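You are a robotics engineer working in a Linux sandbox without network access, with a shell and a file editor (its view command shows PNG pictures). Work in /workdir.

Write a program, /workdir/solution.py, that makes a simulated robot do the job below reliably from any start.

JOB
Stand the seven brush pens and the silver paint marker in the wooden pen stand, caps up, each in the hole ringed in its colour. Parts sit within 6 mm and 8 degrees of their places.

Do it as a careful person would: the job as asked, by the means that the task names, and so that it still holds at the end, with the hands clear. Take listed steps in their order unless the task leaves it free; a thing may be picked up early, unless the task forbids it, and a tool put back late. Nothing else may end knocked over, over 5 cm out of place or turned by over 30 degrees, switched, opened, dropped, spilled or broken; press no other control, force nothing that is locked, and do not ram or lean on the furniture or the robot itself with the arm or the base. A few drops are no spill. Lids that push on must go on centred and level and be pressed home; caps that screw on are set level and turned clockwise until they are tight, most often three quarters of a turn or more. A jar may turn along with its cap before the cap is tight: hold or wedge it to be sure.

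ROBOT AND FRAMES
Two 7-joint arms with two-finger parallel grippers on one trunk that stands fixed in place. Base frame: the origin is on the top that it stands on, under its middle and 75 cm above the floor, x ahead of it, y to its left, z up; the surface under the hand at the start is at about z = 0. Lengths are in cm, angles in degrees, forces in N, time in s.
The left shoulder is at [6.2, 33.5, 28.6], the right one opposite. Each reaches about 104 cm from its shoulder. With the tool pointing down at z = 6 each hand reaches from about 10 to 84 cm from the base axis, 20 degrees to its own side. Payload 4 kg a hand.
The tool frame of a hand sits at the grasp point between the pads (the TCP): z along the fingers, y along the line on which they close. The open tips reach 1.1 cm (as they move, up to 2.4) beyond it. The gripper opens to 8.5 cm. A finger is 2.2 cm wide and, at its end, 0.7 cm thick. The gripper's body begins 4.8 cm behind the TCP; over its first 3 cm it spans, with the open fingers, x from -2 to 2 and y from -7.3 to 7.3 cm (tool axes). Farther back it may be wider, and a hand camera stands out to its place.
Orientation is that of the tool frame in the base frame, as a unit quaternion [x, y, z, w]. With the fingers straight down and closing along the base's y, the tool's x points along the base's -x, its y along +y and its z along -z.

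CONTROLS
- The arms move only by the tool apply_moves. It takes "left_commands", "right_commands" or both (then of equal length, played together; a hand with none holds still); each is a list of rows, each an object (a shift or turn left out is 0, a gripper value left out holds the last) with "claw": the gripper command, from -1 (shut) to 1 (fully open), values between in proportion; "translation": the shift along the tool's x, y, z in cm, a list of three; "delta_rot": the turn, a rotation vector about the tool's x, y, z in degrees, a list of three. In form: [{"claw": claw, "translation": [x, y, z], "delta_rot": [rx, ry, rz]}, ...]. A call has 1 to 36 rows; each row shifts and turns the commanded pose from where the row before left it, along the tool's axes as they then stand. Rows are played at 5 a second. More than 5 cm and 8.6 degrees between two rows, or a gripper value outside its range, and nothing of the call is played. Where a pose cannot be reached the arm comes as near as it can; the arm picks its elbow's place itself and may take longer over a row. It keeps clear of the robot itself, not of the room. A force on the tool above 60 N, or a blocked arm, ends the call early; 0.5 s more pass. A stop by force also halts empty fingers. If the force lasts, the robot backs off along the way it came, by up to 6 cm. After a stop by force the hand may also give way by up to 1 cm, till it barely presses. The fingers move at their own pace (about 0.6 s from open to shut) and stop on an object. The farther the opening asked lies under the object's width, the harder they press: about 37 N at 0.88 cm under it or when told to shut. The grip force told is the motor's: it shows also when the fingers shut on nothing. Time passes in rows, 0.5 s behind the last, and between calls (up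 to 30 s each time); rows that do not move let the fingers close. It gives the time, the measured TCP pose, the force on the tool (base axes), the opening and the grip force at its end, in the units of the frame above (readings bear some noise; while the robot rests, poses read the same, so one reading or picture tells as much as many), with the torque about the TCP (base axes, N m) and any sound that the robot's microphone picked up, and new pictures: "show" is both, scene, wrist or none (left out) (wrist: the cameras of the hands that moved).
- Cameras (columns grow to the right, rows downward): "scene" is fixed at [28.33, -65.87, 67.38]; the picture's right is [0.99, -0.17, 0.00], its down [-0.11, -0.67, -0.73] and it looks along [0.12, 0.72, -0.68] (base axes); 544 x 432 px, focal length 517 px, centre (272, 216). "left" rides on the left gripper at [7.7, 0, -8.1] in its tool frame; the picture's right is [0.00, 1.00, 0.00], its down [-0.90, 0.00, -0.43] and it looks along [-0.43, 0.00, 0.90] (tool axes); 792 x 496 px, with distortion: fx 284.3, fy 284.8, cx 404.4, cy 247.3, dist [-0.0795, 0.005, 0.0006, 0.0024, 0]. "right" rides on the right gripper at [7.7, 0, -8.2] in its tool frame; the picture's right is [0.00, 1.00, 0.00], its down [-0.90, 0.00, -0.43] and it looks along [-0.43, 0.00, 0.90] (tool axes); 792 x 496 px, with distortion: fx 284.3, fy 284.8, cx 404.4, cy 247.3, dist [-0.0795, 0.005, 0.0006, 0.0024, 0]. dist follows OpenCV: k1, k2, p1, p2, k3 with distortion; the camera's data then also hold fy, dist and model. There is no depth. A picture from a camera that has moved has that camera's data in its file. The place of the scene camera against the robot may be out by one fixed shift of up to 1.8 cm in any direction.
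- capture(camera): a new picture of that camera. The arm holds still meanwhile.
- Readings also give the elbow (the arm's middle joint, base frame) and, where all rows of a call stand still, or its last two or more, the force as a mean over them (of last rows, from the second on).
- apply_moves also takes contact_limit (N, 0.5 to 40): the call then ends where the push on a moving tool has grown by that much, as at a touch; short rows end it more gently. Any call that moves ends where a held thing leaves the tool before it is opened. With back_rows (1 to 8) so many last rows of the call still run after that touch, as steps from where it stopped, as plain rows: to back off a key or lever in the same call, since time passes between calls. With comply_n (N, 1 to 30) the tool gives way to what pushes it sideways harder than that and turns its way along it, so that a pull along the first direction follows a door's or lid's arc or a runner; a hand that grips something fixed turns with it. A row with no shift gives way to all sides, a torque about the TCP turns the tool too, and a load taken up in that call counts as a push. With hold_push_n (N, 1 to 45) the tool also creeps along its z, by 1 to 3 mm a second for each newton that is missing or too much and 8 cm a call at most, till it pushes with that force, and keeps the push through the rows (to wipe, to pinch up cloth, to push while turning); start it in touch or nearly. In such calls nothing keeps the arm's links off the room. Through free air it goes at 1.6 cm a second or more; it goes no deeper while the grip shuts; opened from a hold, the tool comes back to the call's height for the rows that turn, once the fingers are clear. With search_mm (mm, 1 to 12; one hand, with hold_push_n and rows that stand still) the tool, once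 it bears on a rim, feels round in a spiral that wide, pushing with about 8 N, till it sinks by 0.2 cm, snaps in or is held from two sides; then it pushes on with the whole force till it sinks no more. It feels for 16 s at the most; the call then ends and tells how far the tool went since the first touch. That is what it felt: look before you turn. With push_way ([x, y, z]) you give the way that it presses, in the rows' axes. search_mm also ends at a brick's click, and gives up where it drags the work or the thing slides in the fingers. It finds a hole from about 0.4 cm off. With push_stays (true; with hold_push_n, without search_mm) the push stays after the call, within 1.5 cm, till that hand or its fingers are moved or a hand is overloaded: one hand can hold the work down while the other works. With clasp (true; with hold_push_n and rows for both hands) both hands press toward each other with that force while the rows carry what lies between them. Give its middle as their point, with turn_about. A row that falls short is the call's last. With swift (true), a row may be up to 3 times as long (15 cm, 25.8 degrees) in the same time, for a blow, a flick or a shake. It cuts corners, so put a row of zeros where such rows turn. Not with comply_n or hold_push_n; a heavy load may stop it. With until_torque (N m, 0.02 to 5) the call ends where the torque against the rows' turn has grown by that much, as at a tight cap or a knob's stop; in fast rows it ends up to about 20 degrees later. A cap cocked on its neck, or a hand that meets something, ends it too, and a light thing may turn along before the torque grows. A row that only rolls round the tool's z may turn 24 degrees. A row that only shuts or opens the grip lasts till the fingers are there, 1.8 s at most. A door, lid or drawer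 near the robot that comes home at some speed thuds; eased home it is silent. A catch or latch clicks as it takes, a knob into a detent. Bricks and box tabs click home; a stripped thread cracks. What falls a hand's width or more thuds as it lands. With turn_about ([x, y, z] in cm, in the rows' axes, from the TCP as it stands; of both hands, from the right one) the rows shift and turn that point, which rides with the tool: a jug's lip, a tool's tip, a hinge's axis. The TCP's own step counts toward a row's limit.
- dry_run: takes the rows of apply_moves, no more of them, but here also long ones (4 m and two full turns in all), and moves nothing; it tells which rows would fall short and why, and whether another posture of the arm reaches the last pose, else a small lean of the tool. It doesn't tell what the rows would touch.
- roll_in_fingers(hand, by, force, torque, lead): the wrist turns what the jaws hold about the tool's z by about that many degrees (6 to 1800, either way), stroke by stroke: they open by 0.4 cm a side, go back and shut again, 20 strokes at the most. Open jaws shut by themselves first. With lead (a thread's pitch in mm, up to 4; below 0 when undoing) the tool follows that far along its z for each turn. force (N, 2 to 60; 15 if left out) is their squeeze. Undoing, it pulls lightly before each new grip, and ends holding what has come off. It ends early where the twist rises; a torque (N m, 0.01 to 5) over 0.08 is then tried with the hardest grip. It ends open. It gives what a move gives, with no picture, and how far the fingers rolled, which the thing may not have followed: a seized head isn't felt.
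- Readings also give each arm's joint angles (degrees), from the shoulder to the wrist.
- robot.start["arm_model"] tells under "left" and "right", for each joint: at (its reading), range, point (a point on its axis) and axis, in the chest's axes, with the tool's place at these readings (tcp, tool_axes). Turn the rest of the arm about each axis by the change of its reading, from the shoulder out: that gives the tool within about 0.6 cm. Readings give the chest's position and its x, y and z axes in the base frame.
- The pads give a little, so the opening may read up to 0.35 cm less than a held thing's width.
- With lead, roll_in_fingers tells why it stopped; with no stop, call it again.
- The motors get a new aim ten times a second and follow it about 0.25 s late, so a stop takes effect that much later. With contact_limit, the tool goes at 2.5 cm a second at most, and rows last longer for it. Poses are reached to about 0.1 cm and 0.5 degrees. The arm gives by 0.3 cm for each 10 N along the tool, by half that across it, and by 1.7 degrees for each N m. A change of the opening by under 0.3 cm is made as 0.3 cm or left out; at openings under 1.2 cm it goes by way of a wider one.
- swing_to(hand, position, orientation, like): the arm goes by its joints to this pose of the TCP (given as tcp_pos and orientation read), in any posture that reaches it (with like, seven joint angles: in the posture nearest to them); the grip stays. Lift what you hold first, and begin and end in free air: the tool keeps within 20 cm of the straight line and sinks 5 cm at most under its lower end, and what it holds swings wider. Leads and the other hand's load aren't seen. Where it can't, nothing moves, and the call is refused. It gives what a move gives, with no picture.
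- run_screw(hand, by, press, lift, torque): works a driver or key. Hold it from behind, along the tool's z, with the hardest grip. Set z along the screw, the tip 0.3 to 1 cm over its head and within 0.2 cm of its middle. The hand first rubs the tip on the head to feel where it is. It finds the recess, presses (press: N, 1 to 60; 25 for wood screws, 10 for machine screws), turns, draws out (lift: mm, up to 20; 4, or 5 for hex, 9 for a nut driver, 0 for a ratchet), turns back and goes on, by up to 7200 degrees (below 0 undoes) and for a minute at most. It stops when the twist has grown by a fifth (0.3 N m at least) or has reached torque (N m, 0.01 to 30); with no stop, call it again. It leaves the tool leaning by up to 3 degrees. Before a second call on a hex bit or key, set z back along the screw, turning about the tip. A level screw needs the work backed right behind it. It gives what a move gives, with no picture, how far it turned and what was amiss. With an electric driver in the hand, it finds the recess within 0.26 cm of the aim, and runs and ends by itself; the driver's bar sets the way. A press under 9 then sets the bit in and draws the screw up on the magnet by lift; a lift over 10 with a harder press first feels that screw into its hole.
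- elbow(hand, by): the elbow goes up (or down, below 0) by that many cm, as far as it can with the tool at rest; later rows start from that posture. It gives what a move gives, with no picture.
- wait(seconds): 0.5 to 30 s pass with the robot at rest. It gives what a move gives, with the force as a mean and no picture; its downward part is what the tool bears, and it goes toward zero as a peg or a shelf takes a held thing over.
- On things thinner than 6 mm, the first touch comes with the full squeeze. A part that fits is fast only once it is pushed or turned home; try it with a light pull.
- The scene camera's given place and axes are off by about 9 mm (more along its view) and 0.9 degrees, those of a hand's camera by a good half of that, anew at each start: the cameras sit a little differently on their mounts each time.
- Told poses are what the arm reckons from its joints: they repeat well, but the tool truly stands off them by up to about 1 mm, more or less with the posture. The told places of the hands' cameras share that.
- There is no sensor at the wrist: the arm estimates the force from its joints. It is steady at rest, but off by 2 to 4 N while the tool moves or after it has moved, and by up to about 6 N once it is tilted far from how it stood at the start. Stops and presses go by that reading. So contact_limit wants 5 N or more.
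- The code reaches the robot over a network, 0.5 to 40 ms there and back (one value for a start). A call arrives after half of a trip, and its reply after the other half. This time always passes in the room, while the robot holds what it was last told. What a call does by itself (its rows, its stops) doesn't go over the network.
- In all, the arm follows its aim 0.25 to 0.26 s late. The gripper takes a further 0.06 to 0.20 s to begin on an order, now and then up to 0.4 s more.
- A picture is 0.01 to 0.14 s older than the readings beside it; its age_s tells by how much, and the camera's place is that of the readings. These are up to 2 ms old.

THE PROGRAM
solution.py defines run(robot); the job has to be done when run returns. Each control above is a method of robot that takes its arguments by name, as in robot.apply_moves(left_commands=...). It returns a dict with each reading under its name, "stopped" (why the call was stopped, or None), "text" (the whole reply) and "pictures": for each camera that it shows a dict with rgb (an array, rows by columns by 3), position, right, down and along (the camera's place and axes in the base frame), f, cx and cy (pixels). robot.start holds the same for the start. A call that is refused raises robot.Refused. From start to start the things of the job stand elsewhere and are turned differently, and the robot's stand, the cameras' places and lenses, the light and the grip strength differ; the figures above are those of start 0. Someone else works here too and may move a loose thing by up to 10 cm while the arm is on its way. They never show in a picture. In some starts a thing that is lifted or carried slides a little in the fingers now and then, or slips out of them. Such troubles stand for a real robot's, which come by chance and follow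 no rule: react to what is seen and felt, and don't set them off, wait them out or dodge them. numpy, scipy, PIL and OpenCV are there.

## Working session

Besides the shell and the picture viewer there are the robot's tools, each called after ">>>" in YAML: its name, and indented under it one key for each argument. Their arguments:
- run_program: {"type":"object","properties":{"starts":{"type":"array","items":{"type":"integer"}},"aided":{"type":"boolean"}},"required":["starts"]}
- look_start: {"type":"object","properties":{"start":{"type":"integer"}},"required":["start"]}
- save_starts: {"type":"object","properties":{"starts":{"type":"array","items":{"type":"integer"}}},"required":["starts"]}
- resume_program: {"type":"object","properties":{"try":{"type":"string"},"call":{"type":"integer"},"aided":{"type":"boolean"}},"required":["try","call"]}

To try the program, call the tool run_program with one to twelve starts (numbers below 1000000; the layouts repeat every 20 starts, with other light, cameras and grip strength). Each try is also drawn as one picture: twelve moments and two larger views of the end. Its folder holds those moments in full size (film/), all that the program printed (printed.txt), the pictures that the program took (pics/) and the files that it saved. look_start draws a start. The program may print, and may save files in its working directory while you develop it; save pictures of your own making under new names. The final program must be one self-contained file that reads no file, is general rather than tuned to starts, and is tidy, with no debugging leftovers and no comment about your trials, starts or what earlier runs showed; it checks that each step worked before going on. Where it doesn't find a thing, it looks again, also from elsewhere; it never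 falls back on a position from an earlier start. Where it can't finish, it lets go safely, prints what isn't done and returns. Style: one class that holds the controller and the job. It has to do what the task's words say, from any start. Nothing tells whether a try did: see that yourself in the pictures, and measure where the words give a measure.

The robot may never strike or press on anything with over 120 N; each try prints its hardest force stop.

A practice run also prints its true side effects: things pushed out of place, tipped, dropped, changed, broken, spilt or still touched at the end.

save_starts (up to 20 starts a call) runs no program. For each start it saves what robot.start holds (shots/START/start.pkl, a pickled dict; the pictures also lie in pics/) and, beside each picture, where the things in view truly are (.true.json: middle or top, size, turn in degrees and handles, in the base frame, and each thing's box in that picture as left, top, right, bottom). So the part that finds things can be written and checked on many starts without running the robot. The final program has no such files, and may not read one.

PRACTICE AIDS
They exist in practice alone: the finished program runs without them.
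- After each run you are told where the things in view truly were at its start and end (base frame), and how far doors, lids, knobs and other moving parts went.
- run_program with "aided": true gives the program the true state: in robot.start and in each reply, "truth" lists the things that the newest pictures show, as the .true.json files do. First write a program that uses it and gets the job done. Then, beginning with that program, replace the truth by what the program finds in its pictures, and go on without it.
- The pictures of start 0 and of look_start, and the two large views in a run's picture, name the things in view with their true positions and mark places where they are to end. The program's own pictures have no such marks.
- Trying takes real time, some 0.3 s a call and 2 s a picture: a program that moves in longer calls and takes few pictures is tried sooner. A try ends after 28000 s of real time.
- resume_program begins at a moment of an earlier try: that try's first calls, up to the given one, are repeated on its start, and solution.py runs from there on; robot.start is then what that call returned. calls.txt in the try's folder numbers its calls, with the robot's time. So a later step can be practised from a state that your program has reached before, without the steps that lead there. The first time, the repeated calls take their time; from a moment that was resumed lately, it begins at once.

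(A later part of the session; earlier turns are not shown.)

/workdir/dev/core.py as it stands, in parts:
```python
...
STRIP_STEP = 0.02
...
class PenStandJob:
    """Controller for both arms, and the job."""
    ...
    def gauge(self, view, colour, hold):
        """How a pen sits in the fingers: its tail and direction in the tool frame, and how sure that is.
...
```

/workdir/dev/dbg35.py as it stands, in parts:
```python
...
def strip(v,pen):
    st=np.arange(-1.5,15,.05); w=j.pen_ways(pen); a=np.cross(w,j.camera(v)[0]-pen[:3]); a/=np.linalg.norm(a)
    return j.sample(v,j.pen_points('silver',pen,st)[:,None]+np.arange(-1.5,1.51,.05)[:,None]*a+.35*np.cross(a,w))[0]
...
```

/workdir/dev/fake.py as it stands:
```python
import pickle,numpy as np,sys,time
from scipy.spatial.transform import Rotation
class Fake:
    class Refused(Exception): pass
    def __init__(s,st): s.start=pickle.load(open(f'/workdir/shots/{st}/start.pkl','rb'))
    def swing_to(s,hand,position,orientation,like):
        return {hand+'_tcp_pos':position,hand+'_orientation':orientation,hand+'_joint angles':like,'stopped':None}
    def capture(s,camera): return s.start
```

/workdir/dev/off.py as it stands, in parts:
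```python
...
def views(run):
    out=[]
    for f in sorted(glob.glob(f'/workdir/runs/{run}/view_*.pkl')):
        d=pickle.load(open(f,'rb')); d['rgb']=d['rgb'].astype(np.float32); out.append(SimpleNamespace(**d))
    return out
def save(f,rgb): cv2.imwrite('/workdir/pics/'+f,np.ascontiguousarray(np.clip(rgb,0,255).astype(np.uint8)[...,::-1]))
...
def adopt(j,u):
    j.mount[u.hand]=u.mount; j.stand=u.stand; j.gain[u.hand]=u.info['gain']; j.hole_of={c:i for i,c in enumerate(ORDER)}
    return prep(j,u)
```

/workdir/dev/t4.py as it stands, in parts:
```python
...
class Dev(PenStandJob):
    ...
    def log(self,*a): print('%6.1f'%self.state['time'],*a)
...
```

View /workdir/pics/s44063.png

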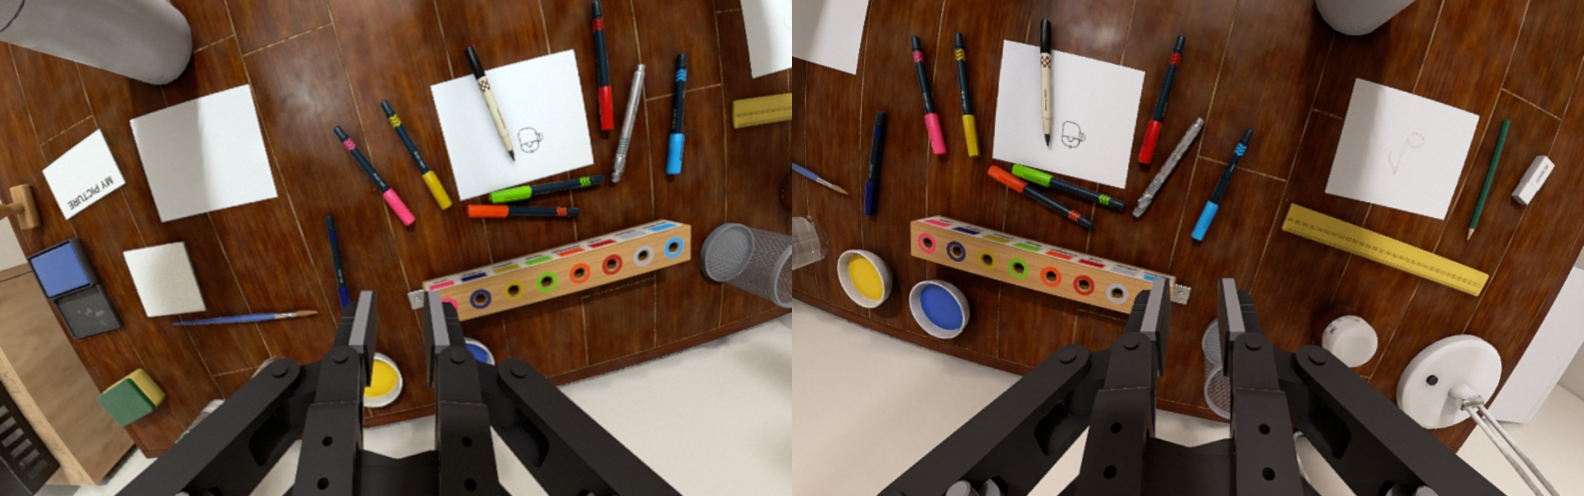

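>>> run_program:
  starts: [600,1741,28902,39924,48107,59328,67449,78570,89692,90713,111116,222239]

```text
start 600: the program ran to its end; ended at 419 s after 203 calls; force stops 0; side effects: none; picture: runs/020_start600/film.png
truly, at the start (base frame, cm): sky blue brush pen middle [30.8, 17.5, 0.6], turned -127.0 degrees; paint marker middle [29.6, 8.2, 0.6], turned -112.0 degrees; red brush pen middle [25.8, 5.6, 0.6], turned -99.0 degrees; orange brush pen middle [37.6, -4.6, 0.6], turned 161.0 degrees; lime brush pen middle [34.9, -2.3, 0.6], turned 175.0 degrees; yellow brush pen middle [26.9, -17.2, 0.6], turned -73.0 degrees; navy brush pen middle [28.8, -20.1, 0.6], turned -66.0 degrees; pink brush pen middle [33.4, -28.7, 0.6], turned -62.0 degrees; dish of blue paint middle [55.0, -18.0, 1.5], turned -90.0 degrees; dish of yellow paint middle [54.0, -30.5, 1.5], turned -90.0 degrees; pen pot middle [50.0, 22.0, 4.9], turned -90.0 degrees; pink pen cap middle [37.9, -26.3, 0.7], turned -62.0 degrees; dial middle [44.0, 35.0, 4.8], turned to 0.0 degrees (shut 0.0, open 355.0); navy pen cap middle [33.5, -17.9, 0.7], turned -66.0 degrees; sky blue pen cap middle [35.0, 14.5, 0.6], turned -127.0 degrees; orange pen cap middle [36.0, -9.5, 0.7], turned 161.0 degrees
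truly, at the end (base frame, cm): sky blue brush pen middle [45.0, 10.0, 7.1], turned -90.0 degrees; paint marker middle [45.0, 6.0, 6.9], turned -60.0 degrees; red brush pen middle [45.0, 1.9, 7.1], turned -119.0 degrees; orange brush pen middle [45.0, -2.0, 7.1], turned -74.0 degrees; lime brush pen middle [44.9, -5.8, 7.1], turned -120.0 degrees; yellow brush pen middle [44.8, -9.8, 7.1], turned -75.0 degrees; navy brush pen middle [45.0, -14.1, 7.1], turned -89.0 degrees; pink brush pen middle [45.0, -18.0, 7.1], turned -89.0 degrees; red pen cap middle [44.9, 1.9, 12.3], turned -119.0 degrees; orange pen cap middle [44.9, -1.9, 12.3], turned -74.0 degrees; paint marker cap middle [45.0, 6.1, 12.6], turned -60.0 degrees; lime pen cap middle [44.8, -5.6, 12.3], turned -120.0 degrees; sky blue pen cap middle [45.0, 10.1, 12.3], turned -90.0 degrees; yellow pen cap middle [44.6, -9.6, 12.3], turned -75.0 degrees; navy pen cap middle [44.9, -14.0, 12.3], turned -89.0 degrees; pink pen cap middle [45.0, -18.1, 12.3], turned -89.0 degrees
truly, parts that move: dial turns from 0 (shut) to 355 (open) degrees: 0 at the start, 0 to 0 on the way, 0 at the end
All eight pens stand in their holes.
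 416.2

start 1741: the program ran to its end; ended at 434 s after 214 calls; force stops 0; side effects: none; picture: runs/020_start1741/film.png
truly, at the start (base frame, cm): sky blue brush pen middle [39.0, 21.3, 0.6], turned -88.0 degrees; paint marker middle [34.6, 13.2, 0.6], turned -112.0 degrees; red brush pen middle [30.8, 10.6, 0.6], turned -99.0 degrees; orange brush pen middle [42.1, -0.5, 0.6], turned 164.0 degrees; lime brush pen middle [39.9, 2.7, 0.6], turned 175.0 degrees; yellow brush pen middle [31.9, -12.2, 0.6], turned -73.0 degrees; navy brush pen middle [41.9, -23.6, 0.6], turned -66.0 degrees; pink brush pen middle [33.5, -17.6, 0.6], turned -66.0 degrees; pen pot middle [55.0, 27.0, 4.9], turned -90.0 degrees; dial middle [49.0, 40.0, 4.8], turned to 0.0 degrees (shut 0.0, open 355.0); sky blue pen cap middle [44.1, 21.6, 0.6], turned -88.0 degrees; kitchen timer middle [49.0, 40.0, 1.7], turned -80.0 degrees; pink pen cap middle [38.2, -15.5, 0.7], turned -66.0 degrees; desk lamp plug middle [71.3, 42.0, 13.0], turned -90.0 degrees; navy pen cap middle [46.5, -21.4, 0.7], turned -66.0 degrees; yellow pen cap middle [36.8, -10.7, 0.7], turned -73.0 degrees
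truly, at the end (base frame, cm): sky blue brush pen middle [50.0, 14.9, 7.1], turned -89.0 degrees; paint marker middle [50.0, 11.0, 6.9], turned -120.0 degrees; red brush pen middle [50.0, 6.9, 7.1], turned -118.0 degrees; orange brush pen middle [50.2, 3.2, 7.1], turned -119.0 degrees; lime brush pen middle [50.0, -1.0, 7.1], turned -119.0 degrees; yellow brush pen middle [50.0, -5.0, 7.1], turned -59.0 degrees; navy brush pen middle [50.0, -9.0, 7.1], turned -58.0 degrees; pink brush pen middle [50.0, -13.0, 7.1], turned -59.0 degrees; lime pen cap middle [50.1, -0.9, 12.3], turned -119.0 degrees; orange pen cap middle [50.4, 3.4, 12.3], turned -119.0 degrees; red pen cap middle [49.9, 6.9, 12.3], turned -118.0 degrees; yellow pen cap middle [49.9, -4.9, 12.3], turned -59.0 degrees; navy pen cap middle [49.9, -9.0, 12.3], turned -58.0 degrees; paint marker cap middle [50.0, 11.0, 12.6], turned -120.0 degrees; sky blue pen cap middle [50.0, 15.0, 12.3], turned -89.0 degrees; pink pen cap middle [50.0, -13.1, 12.3], turned -59.0 degrees
truly, parts that move: dial turns from 0 (shut) to 355 (open) degrees: 0 at the start, 0 to 0 on the way, 0 at the end
All eight pens stand in their holes.
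 431.2

start 28902: the program ran to its end; ended at 429 s after 204 calls; force stops 0; side effects: none; picture: runs/020_start28902/film.png
truly, at the start (base frame, cm): sky blue brush pen middle [35.6, 20.6, 0.6], turned -112.0 degrees; paint marker middle [34.6, 13.2, 0.6], turned -112.0 degrees; red brush pen middle [30.8, 10.6, 0.6], turned -99.0 degrees; orange brush pen middle [42.1, -0.5, 0.6], turned 164.0 degrees; lime brush pen middle [39.9, 2.7, 0.6], turned 175.0 degrees; yellow brush pen middle [25.7, -10.2, 0.6], turned -94.0 degrees; navy brush pen middle [44.1, -24.4, 0.6], turned -59.0 degrees; pink brush pen middle [28.2, -18.1, 0.6], turned -92.0 degrees; sky blue pen cap middle [40.4, 18.8, 0.6], turned -112.0 degrees; orange pen cap middle [40.8, -5.4, 0.7], turned 164.0 degrees; pen pot middle [55.0, 27.0, 4.9], turned -90.0 degrees; paint marker cap middle [39.9, 11.1, 0.6], turned -112.0 degrees; red pen cap middle [35.9, 9.7, 0.6], turned -99.0 degrees; lime pen cap middle [39.6, -2.4, 0.6], turned 175.0 degrees; navy pen cap middle [48.5, -21.7, 0.7], turned -59.0 degrees; pink pen cap middle [33.4, -18.3, 0.7], turned -92.0 degrees
truly, at the end (base frame, cm): sky blue brush pen middle [50.0, 15.0, 7.1], turned -119.0 degrees; paint marker middle [50.0, 11.0, 6.9], turned -104.0 degrees; red brush pen middle [50.0, 7.0, 7.1], turned -120.0 degrees; orange brush pen middle [49.9, 3.0, 7.1], turned -119.0 degrees; lime brush pen middle [49.9, -0.8, 7.1], turned -120.0 degrees; yellow brush pen middle [49.9, -5.0, 7.1], turned -59.0 degrees; navy brush pen middle [49.7, -9.1, 7.1], turned -61.0 degrees; pink brush pen middle [50.0, -12.9, 7.1], turned -59.0 degrees; yellow pen cap middle [49.8, -5.0, 12.3], turned -59.0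 degrees; lime pen cap middle [49.8, -0.5, 12.3], turned -120.0 degrees; navy pen cap middle [49.5, -9.2, 12.3], turned -61.0 degrees; orange pen cap middle [49.9, 3.1, 12.3], turned -119.0 degrees; pink pen cap middle [49.9, -13.0, 12.3], turned -59.0 degrees; red pen cap middle [49.9, 6.8, 12.3], turned -120.0 degrees; paint marker cap middle [50.0, 11.0, 12.6], turned -104.0 degrees; sky blue pen cap middle [50.1, 15.0, 12.3], turned -119.0 degrees
truly, parts that move: dial turns from 0 (shut) to 355 (open) degrees: 0 at the start, 0 to 0 on the way, 0 at the end
All eight pens stand in their holes.
 426.4

start 39924: the program ran to its end; ended at 528 s after 225 calls; force stops 0; side effects: none; picture: runs/020_start39924/film.png
truly, at the start (base frame, cm): sky blue brush pen middle [28.8, 6.1, 0.6], turned -115.0 degrees; paint marker middle [31.4, 10.8, 0.6], turned -132.0 degrees; red brush pen middle [25.8, 0.6, 0.6], turned -99.0 degrees; orange brush pen middle [37.1, -10.5, 0.6], turned 164.0 degrees; lime brush pen middle [34.9, -7.3, 0.6], turned 175.0 degrees; yellow brush pen middle [38.2, -32.6, 0.6], turned -83.0 degrees; navy brush pen middle [28.8, -25.1, 0.6], turned -65.0 degrees; pink brush pen middle [28.5, -27.6, 0.6], turned -66.0 degrees; lid middle [57.0, -62.0, 21.0], turned -90.0 degrees; pen pot middle [50.0, 17.0, 4.9], turned -90.0 degrees; dial middle [44.0, 30.0, 4.8], turned to 0.0 degrees (shut 0.0, open 355.0); paint marker cap middle [35.6, 7.1, 0.6], turned -132.0 degrees; rinsing glass middle [52.0, -49.0, 4.6], turned -90.0 degrees; sky blue pen cap middle [33.5, 4.0, 0.6], turned -115.0 degrees; dish of yellow paint middle [54.0, -35.5, 1.5], turned -90.0 degrees; desk lamp plug middle [66.3, 32.0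, 13.0], turned -90.0 degrees
truly, at the end (base frame, cm): sky blue brush pen middle [45.0, 5.0, 7.1], turned -103.0 degrees; paint marker middle [45.0, 1.0, 6.9], turned -121.0 degrees; red brush pen middle [45.0, -3.0, 7.1], turned -74.0 degrees; orange brush pen middle [44.8, -6.8, 7.1], turned -74.0 degrees; lime brush pen middle [45.0, -11.0, 7.1], turned -89.0 degrees; yellow brush pen middle [45.0, -14.9, 7.1], turned -118.0 degrees; navy brush pen middle [44.8, -19.0, 7.1], turned -102.0 degrees; pink brush pen middle [45.3, -23.0, 7.1], turned -22.0 degrees; orange pen cap middle [44.6, -6.6, 12.3], turned -74.0 degrees; red pen cap middle [45.0, -3.1, 12.3], turned -74.0 degrees; paint marker cap middle [45.0, 1.1, 12.6], turned -121.0 degrees; lime pen cap middle [45.0, -10.9, 12.3], turned -89.0 degrees; sky blue pen cap middle [45.0, 5.0, 12.3], turned -103.0 degrees; yellow pen cap middle [45.0, -14.8, 12.3], turned -118.0 degrees; navy pen cap middle [44.5, -18.9, 12.3], turned -102.0 degrees; pink pen cap middle [45.7, -23.0, 12.2], turned -22.0 degrees
truly, parts that move: dial turns from 0 (shut) to 355 (open) degrees: 0 at the start, 0 to 0 on the way, 0 at the end
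Trouble: the pink pen isn't where it was.
All eight pens stand in their holes.
 525.7

start 48107: the program ran to its end; ended at 423 s after 202 calls; force stops 0; side effects: none; picture: runs/020_start48107/film.png
truly, at the start (base frame, cm): sky blue brush pen middle [33.9, 16.1, 0.6], turned -115.0 degrees; paint marker middle [35.3, 20.5, 0.6], turned -107.0 degrees; red brush pen middle [29.3, 9.7, 0.6], turned -88.0 degrees; orange brush pen middle [42.1, -0.5, 0.6], turned 164.0 degrees; lime brush pen middle [39.9, 2.7, 0.6], turned 175.0 degrees; yellow brush pen middle [31.9, -12.2, 0.6], turned -73.0 degrees; navy brush pen middle [33.8, -15.1, 0.6], turned -66.0 degrees; pink brush pen middle [40.2, -23.3, 0.6], turned -48.0 degrees; pen pot middle [55.0, 27.0, 4.9], turned -90.0 degrees; dial middle [49.0, 40.0, 4.8], turned to 0.0 degrees (shut 0.0, open 355.0); kitchen timer middle [49.0, 40.0, 1.7], turned -80.0 degrees; paint marker cap middle [40.8, 18.9, 0.6], turned -107.0 degrees; desk lamp plug middle [71.3, 42.0, 13.0], turned -90.0 degrees; sky blue pen cap middle [38.6, 14.0, 0.6], turned -115.0 degrees; navy pen cap middle [38.5, -12.9, 0.7], turned -66.0 degrees; ruler middle [37.5, 44.0, 0.2], turned -93.0 degrees
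truly, at the end (base frame, cm): sky blue brush pen middle [50.1, 15.0, 7.1], turned -120.0 degrees; paint marker middle [50.0, 11.0, 6.9], turned -105.0 degrees; red brush pen middle [50.1, 6.7, 7.1], turned -119.0 degrees; orange brush pen middle [50.0, 3.0, 7.1], turned -119.0 degrees; lime brush pen middle [49.9, -0.8, 7.1], turned -119.0 degrees; yellow brush pen middle [49.9, -5.0, 7.1], turned -60.0 degrees; navy brush pen middle [50.0, -9.1, 7.1], turned -60.0 degrees; pink brush pen middle [50.0, -13.1, 7.1], turned -59.0 degrees; yellow pen cap middle [49.8, -4.9, 12.3], turned -60.0 degrees; lime pen cap middle [49.9, -0.5, 12.3], turned -119.0 degrees; navy pen cap middle [49.9, -9.0, 12.3], turned -60.0 degrees; orange pen cap middle [49.9, 3.1, 12.3], turned -119.0 degrees; pink pen cap middle [50.0, -13.2, 12.3], turned -59.0 degrees; red pen cap middle [50.2, 6.5, 12.3], turned -119.0 degrees; paint marker cap middle [50.1, 11.1, 12.6], turned -105.0 degrees; sky blue pen cap middle [50.1, 15.0, 12.3], turned -120.0 degrees
truly, parts that move: dial turns from 0 (shut) to 355 (open) degrees: 0 at the start, 0 to 0 on the way, 0 at the end
All eight pens stand in their holes.
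 420.6

start 59328: the program ran to its end; ended at 434 s after 207 calls; force stops 0; side effects: none; picture: runs/020_start59328/film.png
truly, at the start (base frame, cm): sky blue brush pen middle [34.7, 21.9, 0.6], turned -130.0 degrees; paint marker middle [34.6, 13.2, 0.6], turned -112.0 degrees; red brush pen middle [29.4, 9.9, 0.6], turned -92.0 degrees; orange brush pen middle [41.8, -0.1, 0.6], turned 168.0 degrees; lime brush pen middle [39.9, 2.7, 0.6], turned 175.0 degrees; yellow brush pen middle [31.9, -12.2, 0.6], turned -73.0 degrees; navy brush pen middle [33.8, -15.1, 0.6], turned -65.0 degrees; pink brush pen middle [38.8, -23.6, 0.6], turned -76.0 degrees; navy pen cap middle [38.5, -12.9, 0.7], turned -65.0 degrees; orange pen cap middle [40.9, -5.2, 0.7], turned 168.0 degrees; yellow pen cap middle [36.8, -10.7, 0.7], turned -73.0 degrees; lime pen cap middle [39.6, -2.4, 0.6], turned 175.0 degrees; pink pen cap middle [43.9, -22.4, 0.7], turned -76.0 degrees; dish of blue paint middle [60.0, -13.0, 1.5], turned -90.0 degrees; pen pot middle [55.0, 27.0, 4.9], turned -90.0 degrees; drawing marker middle [30.4, -2.2, 0.6], turned -79.0 degrees
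truly, at the end (base frame, cm): sky blue brush pen middle [50.0, 15.0, 7.1], turned -120.0 degrees; paint marker middle [50.0, 11.0, 6.9], turned -105.0 degrees; red brush pen middle [49.8, 6.9, 7.1], turned -120.0 degrees; orange brush pen middle [50.1, 3.0, 7.1], turned -119.0 degrees; lime brush pen middle [49.9, -0.8, 7.1], turned -120.0 degrees; yellow brush pen middle [50.0, -4.9, 7.1], turned -61.0 degrees; navy brush pen middle [49.9, -9.0, 7.1], turned -61.0 degrees; pink brush pen middle [49.9, -13.0, 7.1], turned -59.0 degrees; lime pen cap middle [49.8, -0.5, 12.3], turned -120.0 degrees; orange pen cap middle [50.1, 3.1, 12.3], turned -119.0 degrees; red pen cap middle [49.5, 6.7, 12.3], turned -120.0 degrees; yellow pen cap middle [49.9, -4.9, 12.3], turned -61.0 degrees; navy pen cap middle [49.8, -9.0, 12.3], turned -61.0 degrees; paint marker cap middle [50.0, 11.1, 12.6], turned -105.0 degrees; pink pen cap middle [49.9, -13.1, 12.3], turned -59.0 degrees; sky blue pen cap middle [50.0, 15.1, 12.3], turned -120.0 degrees
truly, parts that move: dial turns from 0 (shut) to 355 (open) degrees: 0 at the start, 0 to 0 on the way, 0 at the end
All eight pens stand in their holes.
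 431.4

start 67449: the program ran to its end; ended at 481 s after 212 calls; force stops 0; side effects: none; picture: runs/020_start67449/film.png
truly, at the start (base frame, cm): sky blue brush pen middle [33.0, 17.7, 0.6], turned -104.0 degrees; paint marker middle [29.6, 8.2, 0.6], turned -112.0 degrees; red brush pen middle [25.7, 5.5, 0.6], turned -100.0 degrees; orange brush pen middle [37.1, -5.5, 0.6], turned 164.0 degrees; lime brush pen middle [34.9, -2.3, 0.6], turned 175.0 degrees; yellow brush pen middle [26.9, -17.2, 0.6], turned -73.0 degrees; navy brush pen middle [28.8, -20.1, 0.6], turned -66.0 degrees; pink brush pen middle [29.2, -28.7, 0.6], turned -52.0 degrees; dish of blue paint middle [55.0, -18.0, 1.5], turned -90.0 degrees; dish of yellow paint middle [54.0, -30.5, 1.5], turned -90.0 degrees; pen pot middle [50.0, 22.0, 4.9], turned -90.0 degrees; pink pen cap middle [33.2, -25.6, 0.7], turned -52.0 degrees; sky blue pen cap middle [38.0, 16.5, 0.6], turned -104.0 degrees; navy pen cap middle [33.5, -17.9, 0.7], turned -66.0 degrees; dial middle [44.0, 35.0, 4.8], turned to 0.0 degrees (shut 0.0, open 355.0); rinsing glass middle [52.0, -44.0, 4.6], turned -90.0 degrees
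truly, at the end (base frame, cm): sky blue brush pen middle [45.1, 10.0, 7.1], turned -104.0 degrees; paint marker middle [44.9, 5.9, 6.9], turned -105.0 degrees; red brush pen middle [44.8, 1.8, 7.1], turned -120.0 degrees; orange brush pen middle [45.0, -2.0, 7.1], turned -74.0 degrees; lime brush pen middle [44.7, -6.0, 7.1], turned -118.0 degrees; yellow brush pen middle [45.0, -10.0, 7.1], turned -74.0 degrees; navy brush pen middle [44.8, -13.8, 7.1], turned -90.0 degrees; pink brush pen middle [44.8, -18.1, 7.1], turned -88.0 degrees; lime pen cap middle [44.6, -5.9, 12.3], turned -118.0 degrees; orange pen cap middle [44.9, -2.0, 12.3], turned -74.0 degrees; red pen cap middle [44.5, 1.6, 12.3], turned -120.0 degrees; yellow pen cap middle [44.9, -10.0, 12.3], turned -74.0 degrees; navy pen cap middle [44.7, -13.5, 12.2], turned -90.0 degrees; paint marker cap middle [44.8, 5.7, 12.6], turned -105.0 degrees; pink pen cap middle [44.5, -18.2, 12.3], turned -88.0 degrees; sky blue pen cap middle [45.1, 10.1, 12.3], turned -104.0 degrees
truly, parts that move: dial turns from 0 (shut) to 355 (open) degrees: 0 at the start, 0 to 0 on the way, 0 at the end
All eight pens stand in their holes.
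 479.4

start 78570: the program ran to its end; ended at 510 s after 243 calls; force stops 0; side effects: none; picture: runs/020_start78570/film.png
truly, at the start (base frame, cm): sky blue brush pen middle [30.4, 17.4, 0.6], turned -114.0 degrees; paint marker middle [34.6, 13.2, 0.6], turned -112.0 degrees; red brush pen middle [30.8, 10.6, 0.6], turned -99.0 degrees; orange brush pen middle [42.5, 0.7, 0.6], turned 168.0 degrees; lime brush pen middle [39.9, 2.7, 0.6], turned 175.0 degrees; yellow brush pen middle [31.9, -12.2, 0.6], turned -73.0 degrees; navy brush pen middle [33.8, -15.1, 0.6], turned -66.0 degrees; pink brush pen middle [36.9, -24.2, 0.6], turned -56.0 degrees; navy pen cap middle [38.5, -12.9, 0.7], turned -66.0 degrees; pink pen cap middle [41.2, -21.4, 0.7], turned -56.0 degrees; yellow pen cap middle [36.8, -10.7, 0.7], turned -73.0 degrees; orange pen cap middle [41.5, -4.4, 0.7], turned 168.0 degrees; lime pen cap middle [39.6, -2.4, 0.6], turned 175.0 degrees; dish of blue paint middle [60.0, -13.0, 1.5], turned -90.0 degrees; pen pot middle [55.0, 27.0, 4.9], turned -90.0 degrees; dish of yellow paint middle [59.0, -25.5, 1.5], turned -90.0 degrees
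truly, at the end (base frame, cm): sky blue brush pen middle [50.0, 15.0, 7.1], turned -179.0 degrees; paint marker middle [50.0, 11.0, 6.9], turned -120.0 degrees; red brush pen middle [49.7, 7.0, 7.1], turned -119.0 degrees; orange brush pen middle [49.9, 3.1, 7.1], turned -119.0 degrees; lime brush pen middle [50.2, -1.1, 7.1], turned -118.0 degrees; yellow brush pen middle [50.0, -5.0, 7.1], turned -59.0 degrees; navy brush pen middle [49.9, -9.2, 7.1], turned -58.0 degrees; pink brush pen middle [50.3, -12.8, 7.1], turned -59.0 degrees; orange pen cap middle [49.9, 3.2, 12.3], turned -119.0 degrees; lime pen cap middle [50.4, -1.1, 12.3], turned -118.0 degrees; red pen cap middle [49.4, 6.9, 12.3], turned -119.0 degrees; yellow pen cap middle [49.9, -5.0, 12.3], turned -59.0 degrees; navy pen cap middle [49.8, -9.3, 12.3], turned -58.0 degrees; paint marker cap middle [50.0, 11.0, 12.6], turned -120.0 degrees; sky blue pen cap middle [50.1, 15.0, 12.3], turned -179.0 degrees; pink pen cap middle [50.6, -12.7, 12.3], turned -59.0 degrees
truly, parts that move: dial turns from 0 (shut) to 355 (open) degrees: 0 at the start, 0 to 0 on the way, 0 at the end
Trouble: the silver pen doesn't sit in the fingers as it should.
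Trouble: the sky blue pen isn't where it was.
All eight pens stand in their holes.
 508.1

start 89692: the program ran to its end; ended at 415 s after 205 calls; force stops 0; side effects: none; picture: runs/020_start89692/film.png
truly, at the start (base frame, cm): sky blue brush pen middle [29.3, 16.1, 0.6], turned -123.0 degrees; paint marker middle [29.6, 8.2, 0.6], turned -112.0 degrees; red brush pen middle [22.8, 6.6, 0.6], turned -98.0 degrees; orange brush pen middle [37.1, -5.5, 0.6], turned 164.0 degrees; lime brush pen middle [34.9, -2.3, 0.6], turned 175.0 degrees; yellow brush pen middle [26.9, -17.2, 0.6], turned -73.0 degrees; navy brush pen middle [28.8, -20.1, 0.6], turned -66.0 degrees; pink brush pen middle [27.1, -27.8, 0.6], turned -64.0 degrees; pen pot middle [50.0, 22.0, 4.9], turned -90.0 degrees; sky blue pen cap middle [33.7, 13.4, 0.6], turned -123.0 degrees; paint marker cap middle [34.9, 6.1, 0.6], turned -112.0 degrees; dish of yellow paint middle [54.0, -30.5, 1.5], turned -90.0 degrees; dial middle [44.0, 35.0, 4.8], turned to 0.0 degrees (shut 0.0, open 355.0); lid middle [57.0, -57.0, 21.0], turned -90.0 degrees; dish of blue paint middle [55.0, -18.0, 1.5], turned -90.0 degrees; red pen cap middle [27.9, 5.7, 0.6], turned -98.0 degrees
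truly, at the end (base frame, cm): sky blue brush pen middle [45.1, 9.9, 7.1], turned -104.0 degrees; paint marker middle [45.0, 6.0, 6.9], turned -105.0 degrees; red brush pen middle [45.0, 2.0, 7.1], turned -119.0 degrees; orange brush pen middle [45.3, -2.0, 7.1], turned -74.0 degrees; lime brush pen middle [45.1, -5.9, 7.1], turned -119.0 degrees; yellow brush pen middle [45.0, -10.0, 7.1], turned -75.0 degrees; navy brush pen middle [44.9, -14.0, 7.1], turned -89.0 degrees; pink brush pen middle [45.0, -18.0, 7.1], turned -88.0 degrees; red pen cap middle [45.0, 1.9, 12.3], turned -119.0 degrees; paint marker cap middle [45.0, 6.1, 12.6], turned -105.0 degrees; orange pen cap middle [45.5, -1.9, 12.3], turned -74.0 degrees; lime pen cap middle [45.1, -5.8, 12.3], turned -119.0 degrees; sky blue pen cap middle [45.1, 10.0, 12.3], turned -104.0 degrees; yellow pen cap middle [44.9, -10.0, 12.3], turned -75.0 degrees; navy pen cap middle [44.9, -14.0, 12.3], turned -89.0 degrees; pink pen cap middle [44.9, -18.1, 12.3], turned -88.0 degrees
truly, parts that move: dial turns from 0 (shut) to 355 (open) degrees: 0 at the start, 0 to 0 on the way, 0 at the end
All eight pens stand in their holes.
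 412.7

start 90713: the program ran to its end; ended at 484 s after 223 calls; force stops 0; side effects: none; picture: runs/020_start90713/film.png
truly, at the start (base frame, cm): sky blue brush pen middle [37.0, 28.1, 0.6], turned -89.0 degrees; paint marker middle [29.6, 18.2, 0.6], turned -112.0 degrees; red brush pen middle [22.8, 16.5, 0.6], turned -100.0 degrees; orange brush pen middle [37.1, 4.5, 0.6], turned 164.0 degrees; lime brush pen middle [34.9, 7.7, 0.6], turned 175.0 degrees; yellow brush pen middle [26.9, -7.2, 0.6], turned -73.0 degrees; navy brush pen middle [28.8, -10.1, 0.6], turned -66.0 degrees; pink brush pen middle [25.4, -13.4, 0.6], turned -75.0 degrees; dish of blue paint middle [55.0, -8.0, 1.5], turned -90.0 degrees; orange pen cap middle [35.8, -0.4, 0.7], turned 164.0 degrees; navy pen cap middle [33.5, -7.9, 0.7], turned -66.0 degrees; yellow pen cap middle [31.8, -5.7, 0.7], turned -73.0 degrees; lime pen cap middle [34.6, 2.6, 0.6], turned 175.0 degrees; pink pen cap middle [30.4, -12.1, 0.7], turned -75.0 degrees; dish of yellow paint middle [54.0, -20.5, 1.5], turned -90.0 degrees; dial middle [44.0, 45.0, 4.8], turned to 0.0 degrees (shut 0.0, open 355.0)
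truly, at the end (base frame, cm): sky blue brush pen middle [44.9, 20.1, 7.1], turned -60.0 degrees; paint marker middle [45.0, 16.0, 6.9], turned -93.0 degrees; red brush pen middle [45.1, 12.0, 7.1], turned -59.0 degrees; orange brush pen middle [45.0, 7.9, 7.1], turned -104.0 degrees; lime brush pen middle [45.0, 4.0, 7.1], turned -104.0 degrees; yellow brush pen middle [45.1, -0.1, 7.1], turned -59.0 degrees; navy brush pen middle [45.0, -4.0, 7.1], turned -72.0 degrees; pink brush pen middle [45.0, -8.0, 7.1], turned -74.0 degrees; yellow pen cap middle [45.0, -0.1, 12.3], turned -59.0 degrees; lime pen cap middle [45.0, 4.1, 12.3], turned -104.0 degrees; navy pen cap middle [44.9, -3.9, 12.3], turned -72.0 degrees; orange pen cap middle [45.0, 8.0, 12.3], turned -104.0 degrees; pink pen cap middle [45.0, -8.1, 12.3], turned -74.0 degrees; red pen cap middle [45.1, 11.9, 12.3], turned -59.0 degrees; paint marker cap middle [45.0, 16.0, 12.6], turned -93.0 degrees; sky blue pen cap middle [44.7, 20.2, 12.3], turned -60.0 degrees
truly, parts that move: dial turns from 0 (shut) to 355 (open) degrees: 0 at the start, 0 to 0 on the way, 0 at the end
Trouble: the sky blue pen is out of reach.
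All eight pens stand in their holes.
 481.7

start 111116: the program ran to its end; ended at 459 s after 204 calls; force stops 0; side effects: none; picture: runs/020_start111116/film.png
truly, at the start (base frame, cm): sky blue brush pen middle [28.9, 15.0, 0.6], turned -130.0 degrees; paint marker middle [29.6, 8.2, 0.6], turned -112.0 degrees; red brush pen middle [25.8, 5.6, 0.6], turned -99.0 degrees; orange brush pen middle [37.1, -5.5, 0.6], turned 164.0 degrees; lime brush pen middle [34.9, -2.3, 0.6], turned 175.0 degrees; yellow brush pen middle [26.9, -17.2, 0.6], turned -73.0 degrees; navy brush pen middle [28.8, -20.1, 0.6], turned -66.0 degrees; pink brush pen middle [30.8, -25.0, 0.6], turned -59.0 degrees; pen pot middle [50.0, 22.0, 4.9], turned -90.0 degrees; dish of yellow paint middle [54.0, -30.5, 1.5], turned -90.0 degrees; dish of blue paint middle [55.0, -18.0, 1.5], turned -90.0 degrees; dial middle [44.0, 35.0, 4.8], turned to 0.0 degrees (shut 0.0, open 355.0); pink pen cap middle [35.3, -22.4, 0.7], turned -59.0 degrees; sky blue pen cap middle [32.9, 11.8, 0.6], turned -130.0 degrees; navy pen cap middle [33.5, -17.9, 0.7], turned -66.0 degrees; rinsing glass middle [52.0, -44.0, 4.6], turned -90.0 degrees
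truly, at the end (base frame, cm): sky blue brush pen middle [44.7, 10.0, 7.1], turned -104.0 degrees; paint marker middle [45.0, 6.0, 6.9], turned -105.0 degrees; red brush pen middle [45.0, 2.0, 7.1], turned -59.0 degrees; orange brush pen middle [45.0, -2.0, 7.1], turned -75.0 degrees; lime brush pen middle [45.1, -5.8, 7.1], turned -119.0 degrees; yellow brush pen middle [45.0, -10.0, 7.1], turned -75.0 degrees; navy brush pen middle [45.0, -14.0, 7.1], turned -87.0 degrees; pink brush pen middle [45.0, -18.0, 7.1], turned -90.0 degrees; orange pen cap middle [44.9, -2.0, 12.3], turned -75.0 degrees; lime pen cap middle [45.2, -5.5, 12.3], turned -119.0 degrees; yellow pen cap middle [44.9, -9.9, 12.3], turned -75.0 degrees; red pen cap middle [45.0, 1.9, 12.3], turned -59.0 degrees; navy pen cap middle [44.9, -13.9, 12.3], turned -87.0 degrees; paint marker cap middle [45.0, 6.0, 12.6], turned -105.0 degrees; sky blue pen cap middle [44.5, 10.1, 12.3], turned -104.0 degrees; pink pen cap middle [44.9, -18.1, 12.3], turned -90.0 degrees
truly, parts that move: dial turns from 0 (shut) to 355 (open) degrees: 0 at the start, 0 to 0 on the way, 0 at the end
All eight pens stand in their holes.
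 456.7

start 222239: the program ran to its end; ended at 468 s after 223 calls; force stops 0; side effects: none; picture: runs/020_start222239/film.png
truly, at the start (base frame, cm): sky blue brush pen middle [33.9, 16.1, 0.6], turned -115.0 degrees; paint marker middle [38.9, 18.8, 0.6], turned -110.0 degrees; red brush pen middle [28.6, 10.6, 0.6], turned -98.0 degrees; orange brush pen middle [42.1, -0.5, 0.6], turned 164.0 degrees; lime brush pen middle [39.9, 2.7, 0.6], turned 175.0 degrees; yellow brush pen middle [40.6, -23.9, 0.6], turned -87.0 degrees; navy brush pen middle [33.8, -15.1, 0.6], turned -66.0 degrees; pink brush pen middle [33.5, -17.6, 0.6], turned -66.0 degrees; pen pot middle [55.0, 27.0, 4.9], turned -90.0 degrees; dial middle [49.0, 40.0, 4.8], turned to 0.0 degrees (shut 0.0, open 355.0); kitchen timer middle [49.0, 40.0, 1.7], turned -80.0 degrees; navy pen cap middle [38.5, -12.9, 0.7], turned -66.0 degrees; pink pen cap middle [38.2, -15.5, 0.7], turned -66.0 degrees; orange pen cap middle [40.8, -5.4, 0.7], turned 164.0 degrees; paint marker cap middle [44.3, 16.9, 0.6], turned -110.0 degrees; desk lamp plug middle [71.3, 42.0, 13.0], turned -90.0 degrees
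truly, at the end (base frame, cm): sky blue brush pen middle [49.7, 15.0, 7.1], turned -122.0 degrees; paint marker middle [50.0, 11.0, 6.9], turned -120.0 degrees; red brush pen middle [49.8, 6.8, 7.1], turned -120.0 degrees; orange brush pen middle [50.0, 3.0, 7.1], turned -119.0 degrees; lime brush pen middle [50.0, -1.0, 7.1], turned -119.0 degrees; yellow brush pen middle [50.1, -5.3, 7.1], turned -120.0 degrees; navy brush pen middle [50.0, -9.0, 7.1], turned -59.0 degrees; pink brush pen middle [50.0, -13.1, 7.1], turned 23.0 degrees; orange pen cap middle [49.9, 3.1, 12.3], turned -119.0 degrees; lime pen cap middle [50.0, -0.9, 12.3], turned -119.0 degrees; red pen cap middle [49.5, 6.5, 12.2], turned -120.0 degrees; yellow pen cap middle [50.2, -5.5, 12.3], turned -120.0 degrees; navy pen cap middle [49.9, -9.0, 12.3], turned -59.0 degrees; paint marker cap middle [50.1, 11.1, 12.6], turned -120.0 degrees; sky blue pen cap middle [49.4, 15.1, 12.3], turned -122.0 degrees; pink pen cap middle [50.0, -13.1, 12.3], turned 23.0 degrees
truly, parts that move: dial turns from 0 (shut) to 355 (open) degrees: 0 at the start, 0 to 0 on the way, 0 at the end
Trouble: the pink pen isn't where it was.
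All eight pens stand in their holes.
 465.6
```

```bash
cd /workdir/dev; python3 - <<'E'
import re,glob,numpy as np
for f in sorted(glob.glob('/workdir/runs/020_*/log.txt')):
    L=open(f).read().splitlines()
    q=[(float(m[1]),m[2],m[3]) for l in L for m in [re.search(r'gauge v \d+ q (\S+) tail shift \[(.*?)\] tilt (\S+)',l)] if m]
    s=[float(m[1]) for l in L for m in [re.search(r'stands v \d+ .* score (\S+)',l)] if m]
    print(f.split('/')[-2],len(q),min(q),max(np.abs(np.array(x[1].split(),float)).max() for x in q),len(s),min(s))
E
grep -n -A22 "PEN silver" ../runs/020_start78570/log.txt | cut -c1-190 | head -70
```

```text
020_start111116 8 (0.51, ' 0.  -0.   0.1', '0.0') 0.3 32 0.38
020_start1741 8 (0.75, ' 0.02  0.01 -0.17', '0.0') 0.33 32 0.42
020_start222239 8 (0.65, '-0.01 -0.01 -0.03', '0.5') 0.23 32 0.42
020_start28902 8 (0.54, '0.   0.   0.03', '0.0') 0.25 32 0.49
020_start39924 8 (0.6, ' 0.  -0.  -0.1', '0.0') 0.28 32 0.43
020_start48107 8 (0.61, ' 0.04 -0.02 -0.18', '-0.2') 0.33 32 0.44
020_start59328 8 (0.74, ' 0.05 -0.03 -0.07', '-0.1') 0.25 32 0.51
020_start600 8 (0.76, '-0.01  0.   -0.18', '0.0') 0.22 32 0.43
020_start67449 8 (0.75, '-0.08  0.   -0.07', '0.1') 0.28 32 0.41
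020_start78570 9 (0.69, ' 0.06 -0.04  0.32', '-0.1') 0.32 32 0.44
020_start89692 8 (0.76, '-0.02  0.   -0.13', '0.0') 0.32 32 0.42
020_start90713 8 (0.74, ' 0.11 -0.03 -0.12', '-0.4') 0.23 32 0.55
51: 336.1 PEN silver
52- 336.1   pick right lean 25 grasp 7.4 cost 248 [ 35.    13.01   0.58 337.69   0.  ]
53- 344.5     pick v 36 silver score 0.84 moved [-0.11  0.01  0.    1.4   0.  ] err None truth None
54- 350.3     stop short by [-0.    0.06  0.41] F [-0.2, -0.2, 0.3] w 1.85 stopped in row 8 (right hand): the force on the tool changed
55- 352.3     pick v 37 silver score 0.85 moved [-0.16  0.08  0.   -0.29  0.  ] err None truth None
56- 367.8     gauge v 38 q 0.69 tail shift [ 0.06 -0.04  0.32] tilt -0.1 err None None
57-Trouble: the silver pen doesn't sit in the fingers as it should.
58- 390.5     let go, tail at [28.45 15.58  0.67]
59- 393.0 PEN sky blue
60- 393.0   pick right lean 25 grasp 7.4 cost 155 [ 30.99  17.1    0.58 335.86   0.  ]
61- 394.7     pick v 39 sky blue score 0.80 moved [-0.02  0.65  0.    7.85  0.  ] err None truth None
62-Trouble: the sky blue pen isn't where it was.
63: 395.5 PEN silver
64- 395.5   find again silver
65- 404.5     measure_pen v 41 silver score 0.82 moved [ 0.02  0.04  0.   -0.46  0.  ] err None truth None
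66- 404.5     measure_pen v 41 silver score 0.83 moved [ 0.03 -0.   -0.04 -0.15 -1.44] err None truth None
67- 404.5   pick right lean 25 grasp 7.4 cost 247 [ 34.82  13.07   0.58 338.54   0.  ]
68- 414.1     pick v 42 silver score 0.85 moved [-0.05 -0.02  0.    0.84  0.  ] err None truth None
69- 430.3     gauge v 43 q 0.71 tail shift [-0.01  0.    0.23] tilt 0.1 err None None
70- 437.4     stop short by [-0.05  0.05  1.03] F [1.0, -1.1, 0.8] w 1.11 stopped in row 25 (right hand): the force on the tool change
71- 437.4     let go, tail at [50.04 10.99  0.73]
72- 443.9     stands v 44 silver score 0.49 moved [ 0.   -0.06 -0.   -0.    0.11] err None truth None
73- 451.8     stands v 45 silver score 0.57 moved [ 0.   -0.09 -0.   -0.   -0.53] err None truth None
74- 451.8 PEN sky blue
75- 451.8   find again sky blue
76- 457.4     measure_pen v 47 sky blue score 0.72 moved [0.   0.01 0.   0.01 0.  ] err None truth None
77- 457.4     measure_pen v 47 sky blue score 0.72 moved [-0.03  0.01  0.03  0.   -0.21] err None truth None
78- 457.4   pick right lean 25 grasp 7.4 cost 165 [ 31.14  17.68   0.58 343.88   0.  ]
79- 465.7     pick v 48 sky blue score 0.80 moved [-0.16  0.06  0.   -0.22  0.  ] err None truth None
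80- 481.5     gauge v 49 q 0.73 tail shift [ 0.09 -0.05  0.07] tilt -0.2 err None None
81- 488.8     stop short by [0.04 0.07 0.93] F [0.4, 0.1, 1.5] w 1.05 stopped in row 26 (right hand): the force on the tool change
82- 488.8     let go, tail at [50.09 15.01  0.62]
83- 496.6     stands v 50 sky blue score 0.67 moved [ 0.    0.15  0.18 -0.    0.25] err None truth None
84- 504.6     stands v 51 sky blue score 0.71 moved [ 0.    0.03  0.13 -0.   -0.16] err None truth None
85- 506.3     stands v 52 sky blue score 0.56 moved [ 0.    0.12  0.02 -0.    0.17] err None truth None
```

```bash
cd /workdir/dev; cat dbg32.py | head -40; cat > dbg44.py <<'E'
from off import *
from core import *
V=views('020_start78570'); j=PenStandJob(fake.Fake(10)); ims=[]
class J(PenStandJob):
    def landmarks(s,c,strip):
        s.strip=strip; s.L=PenStandJob.landmarks(s,c,strip); return s.L
j=J(fake.Fake(10))
for n in (38,43):
    v=adopt(j,V[n]); h,q=j.gauge(v,'silver',V[n].info['hold']); along=np.arange(-4,19,STRIP_STEP)
    print(n,q,[(st,round(float(r[np.abs(along-st)<0.5].max()),2),round(float(along[np.abs(along-st)<2][r[np.abs(along-st)<2].argmax()]),2),round(float(r[np.abs(along-st)<2].max()),2)) for st,w,r in j.L])
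    ims.append(v.rgb); S=np.repeat(j.strip.transpose(1,0,2),3,0); 
    plot=np.full((160,S.shape[1],3),255,np.float32)
    for (st,w,r),col in zip(j.L[:3],((255,0,0),(0,0,255),(0,150,0))):
        cv2.polylines(plot,[np.column_stack([np.arange(len(r)),150-70*r.clip(-.1,2)]).astype(np.int32)],False,col)
    ims.append(np.vstack([S,plot]))
save('g1.png',np.vstack([np.hstack([ims[0][:,110:685],ims[2][:,110:685]]),ims[1],ims[3]]))
E
python3 dbg44.py
```

```text
from off import *
from core import *
j=PenStandJob(fake.Fake(0)); D=pickle.load(open('/tmp/gv.pkl','rb')); along=np.arange(-4,19,STRIP_STEP)
R_={}
for d in D:
    if d.k>1 and d.run!='018_start44063' or d.width<.8: continue
    v=adopt(j,SimpleNamespace(**pickle.load(open(d.f,'rb')))); P,R=v.tool; tail,way=d.nominal
    c=np.array(d.truth['centre']); half=6.3 if d.c=='silver' else 6.5
    if np.linalg.norm(P+R@(tail+half*way)-c)>1 or d.truth['tilt']>20: continue
    L=j.landmarks(d.c,j.sample(v,P+(tail+along[:,None,None]*way+np.outer(np.linspace(-.88,.88,33),(0,1,0)))@R.T)[0])
    r=[]
    for st,w,resp in L[:4]:
        near=np.abs(along-st)<(0.6 if w==1 else .2); k=np.argmax(resp*near); far=(np.abs(along-st)<2.5)&(np.abs(along-along[k])>0.3+0.4*(st==2.5))
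        r.append((along[k],resp[k],resp[far].max()/max(resp[k],1e-3)))
    R_.setdefault(d.c if d.c in('silver','navy') else 'other',[]).append(r)
for k,r in R_.items():
    r=np.array(r); print(k,len(r))
    for i in range(4): 
        g=r[:,i,1]>0.3
        print('  pos',r[g,i,0].mean().round(2),r[g,i,0].std().round(3),'rel to 3rd',(r[g,i,0]-r[g,1,0]).mean().round(3),(r[g,i,0]-r[g,1,0]).std().round(3),'peak',np.percentile(r[:,i,1],[0,5,50,100]),'rival',np.percentile(r[:,i,2],[50,90,97,100]))
38 0.6857402880145196 [(-0.18, 3.05, 0.18, 3.05), (13.56, 0.07, 11.9, 0.11), (8.57, 1.93, 8.86, 1.93), (8.905000000000001, 1.93, 8.86, 1.93), (9.24, 1.93, 8.86, 1.93), (9.575000000000001, 1.83, 8.86, 1.93), (9.91, 1.79, 8.86, 1.93), (10.245000000000001, 1.66, 8.86, 1.93)]
43 0.7080588243951806 [(-0.18, 2.9, 0.06, 2.9), (13.56, 0.07, 12.86, 0.09), (8.57, 2.04, 8.8, 2.04), (8.905000000000001, 2.04, 8.8, 2.04), (9.24, 2.04, 8.8, 2.04), (9.575000000000001, 1.95, 8.8, 2.04), (9.91, 1.95, 8.8, 2.04), (10.245000000000001, 1.95, 8.8, 2.04)]
```

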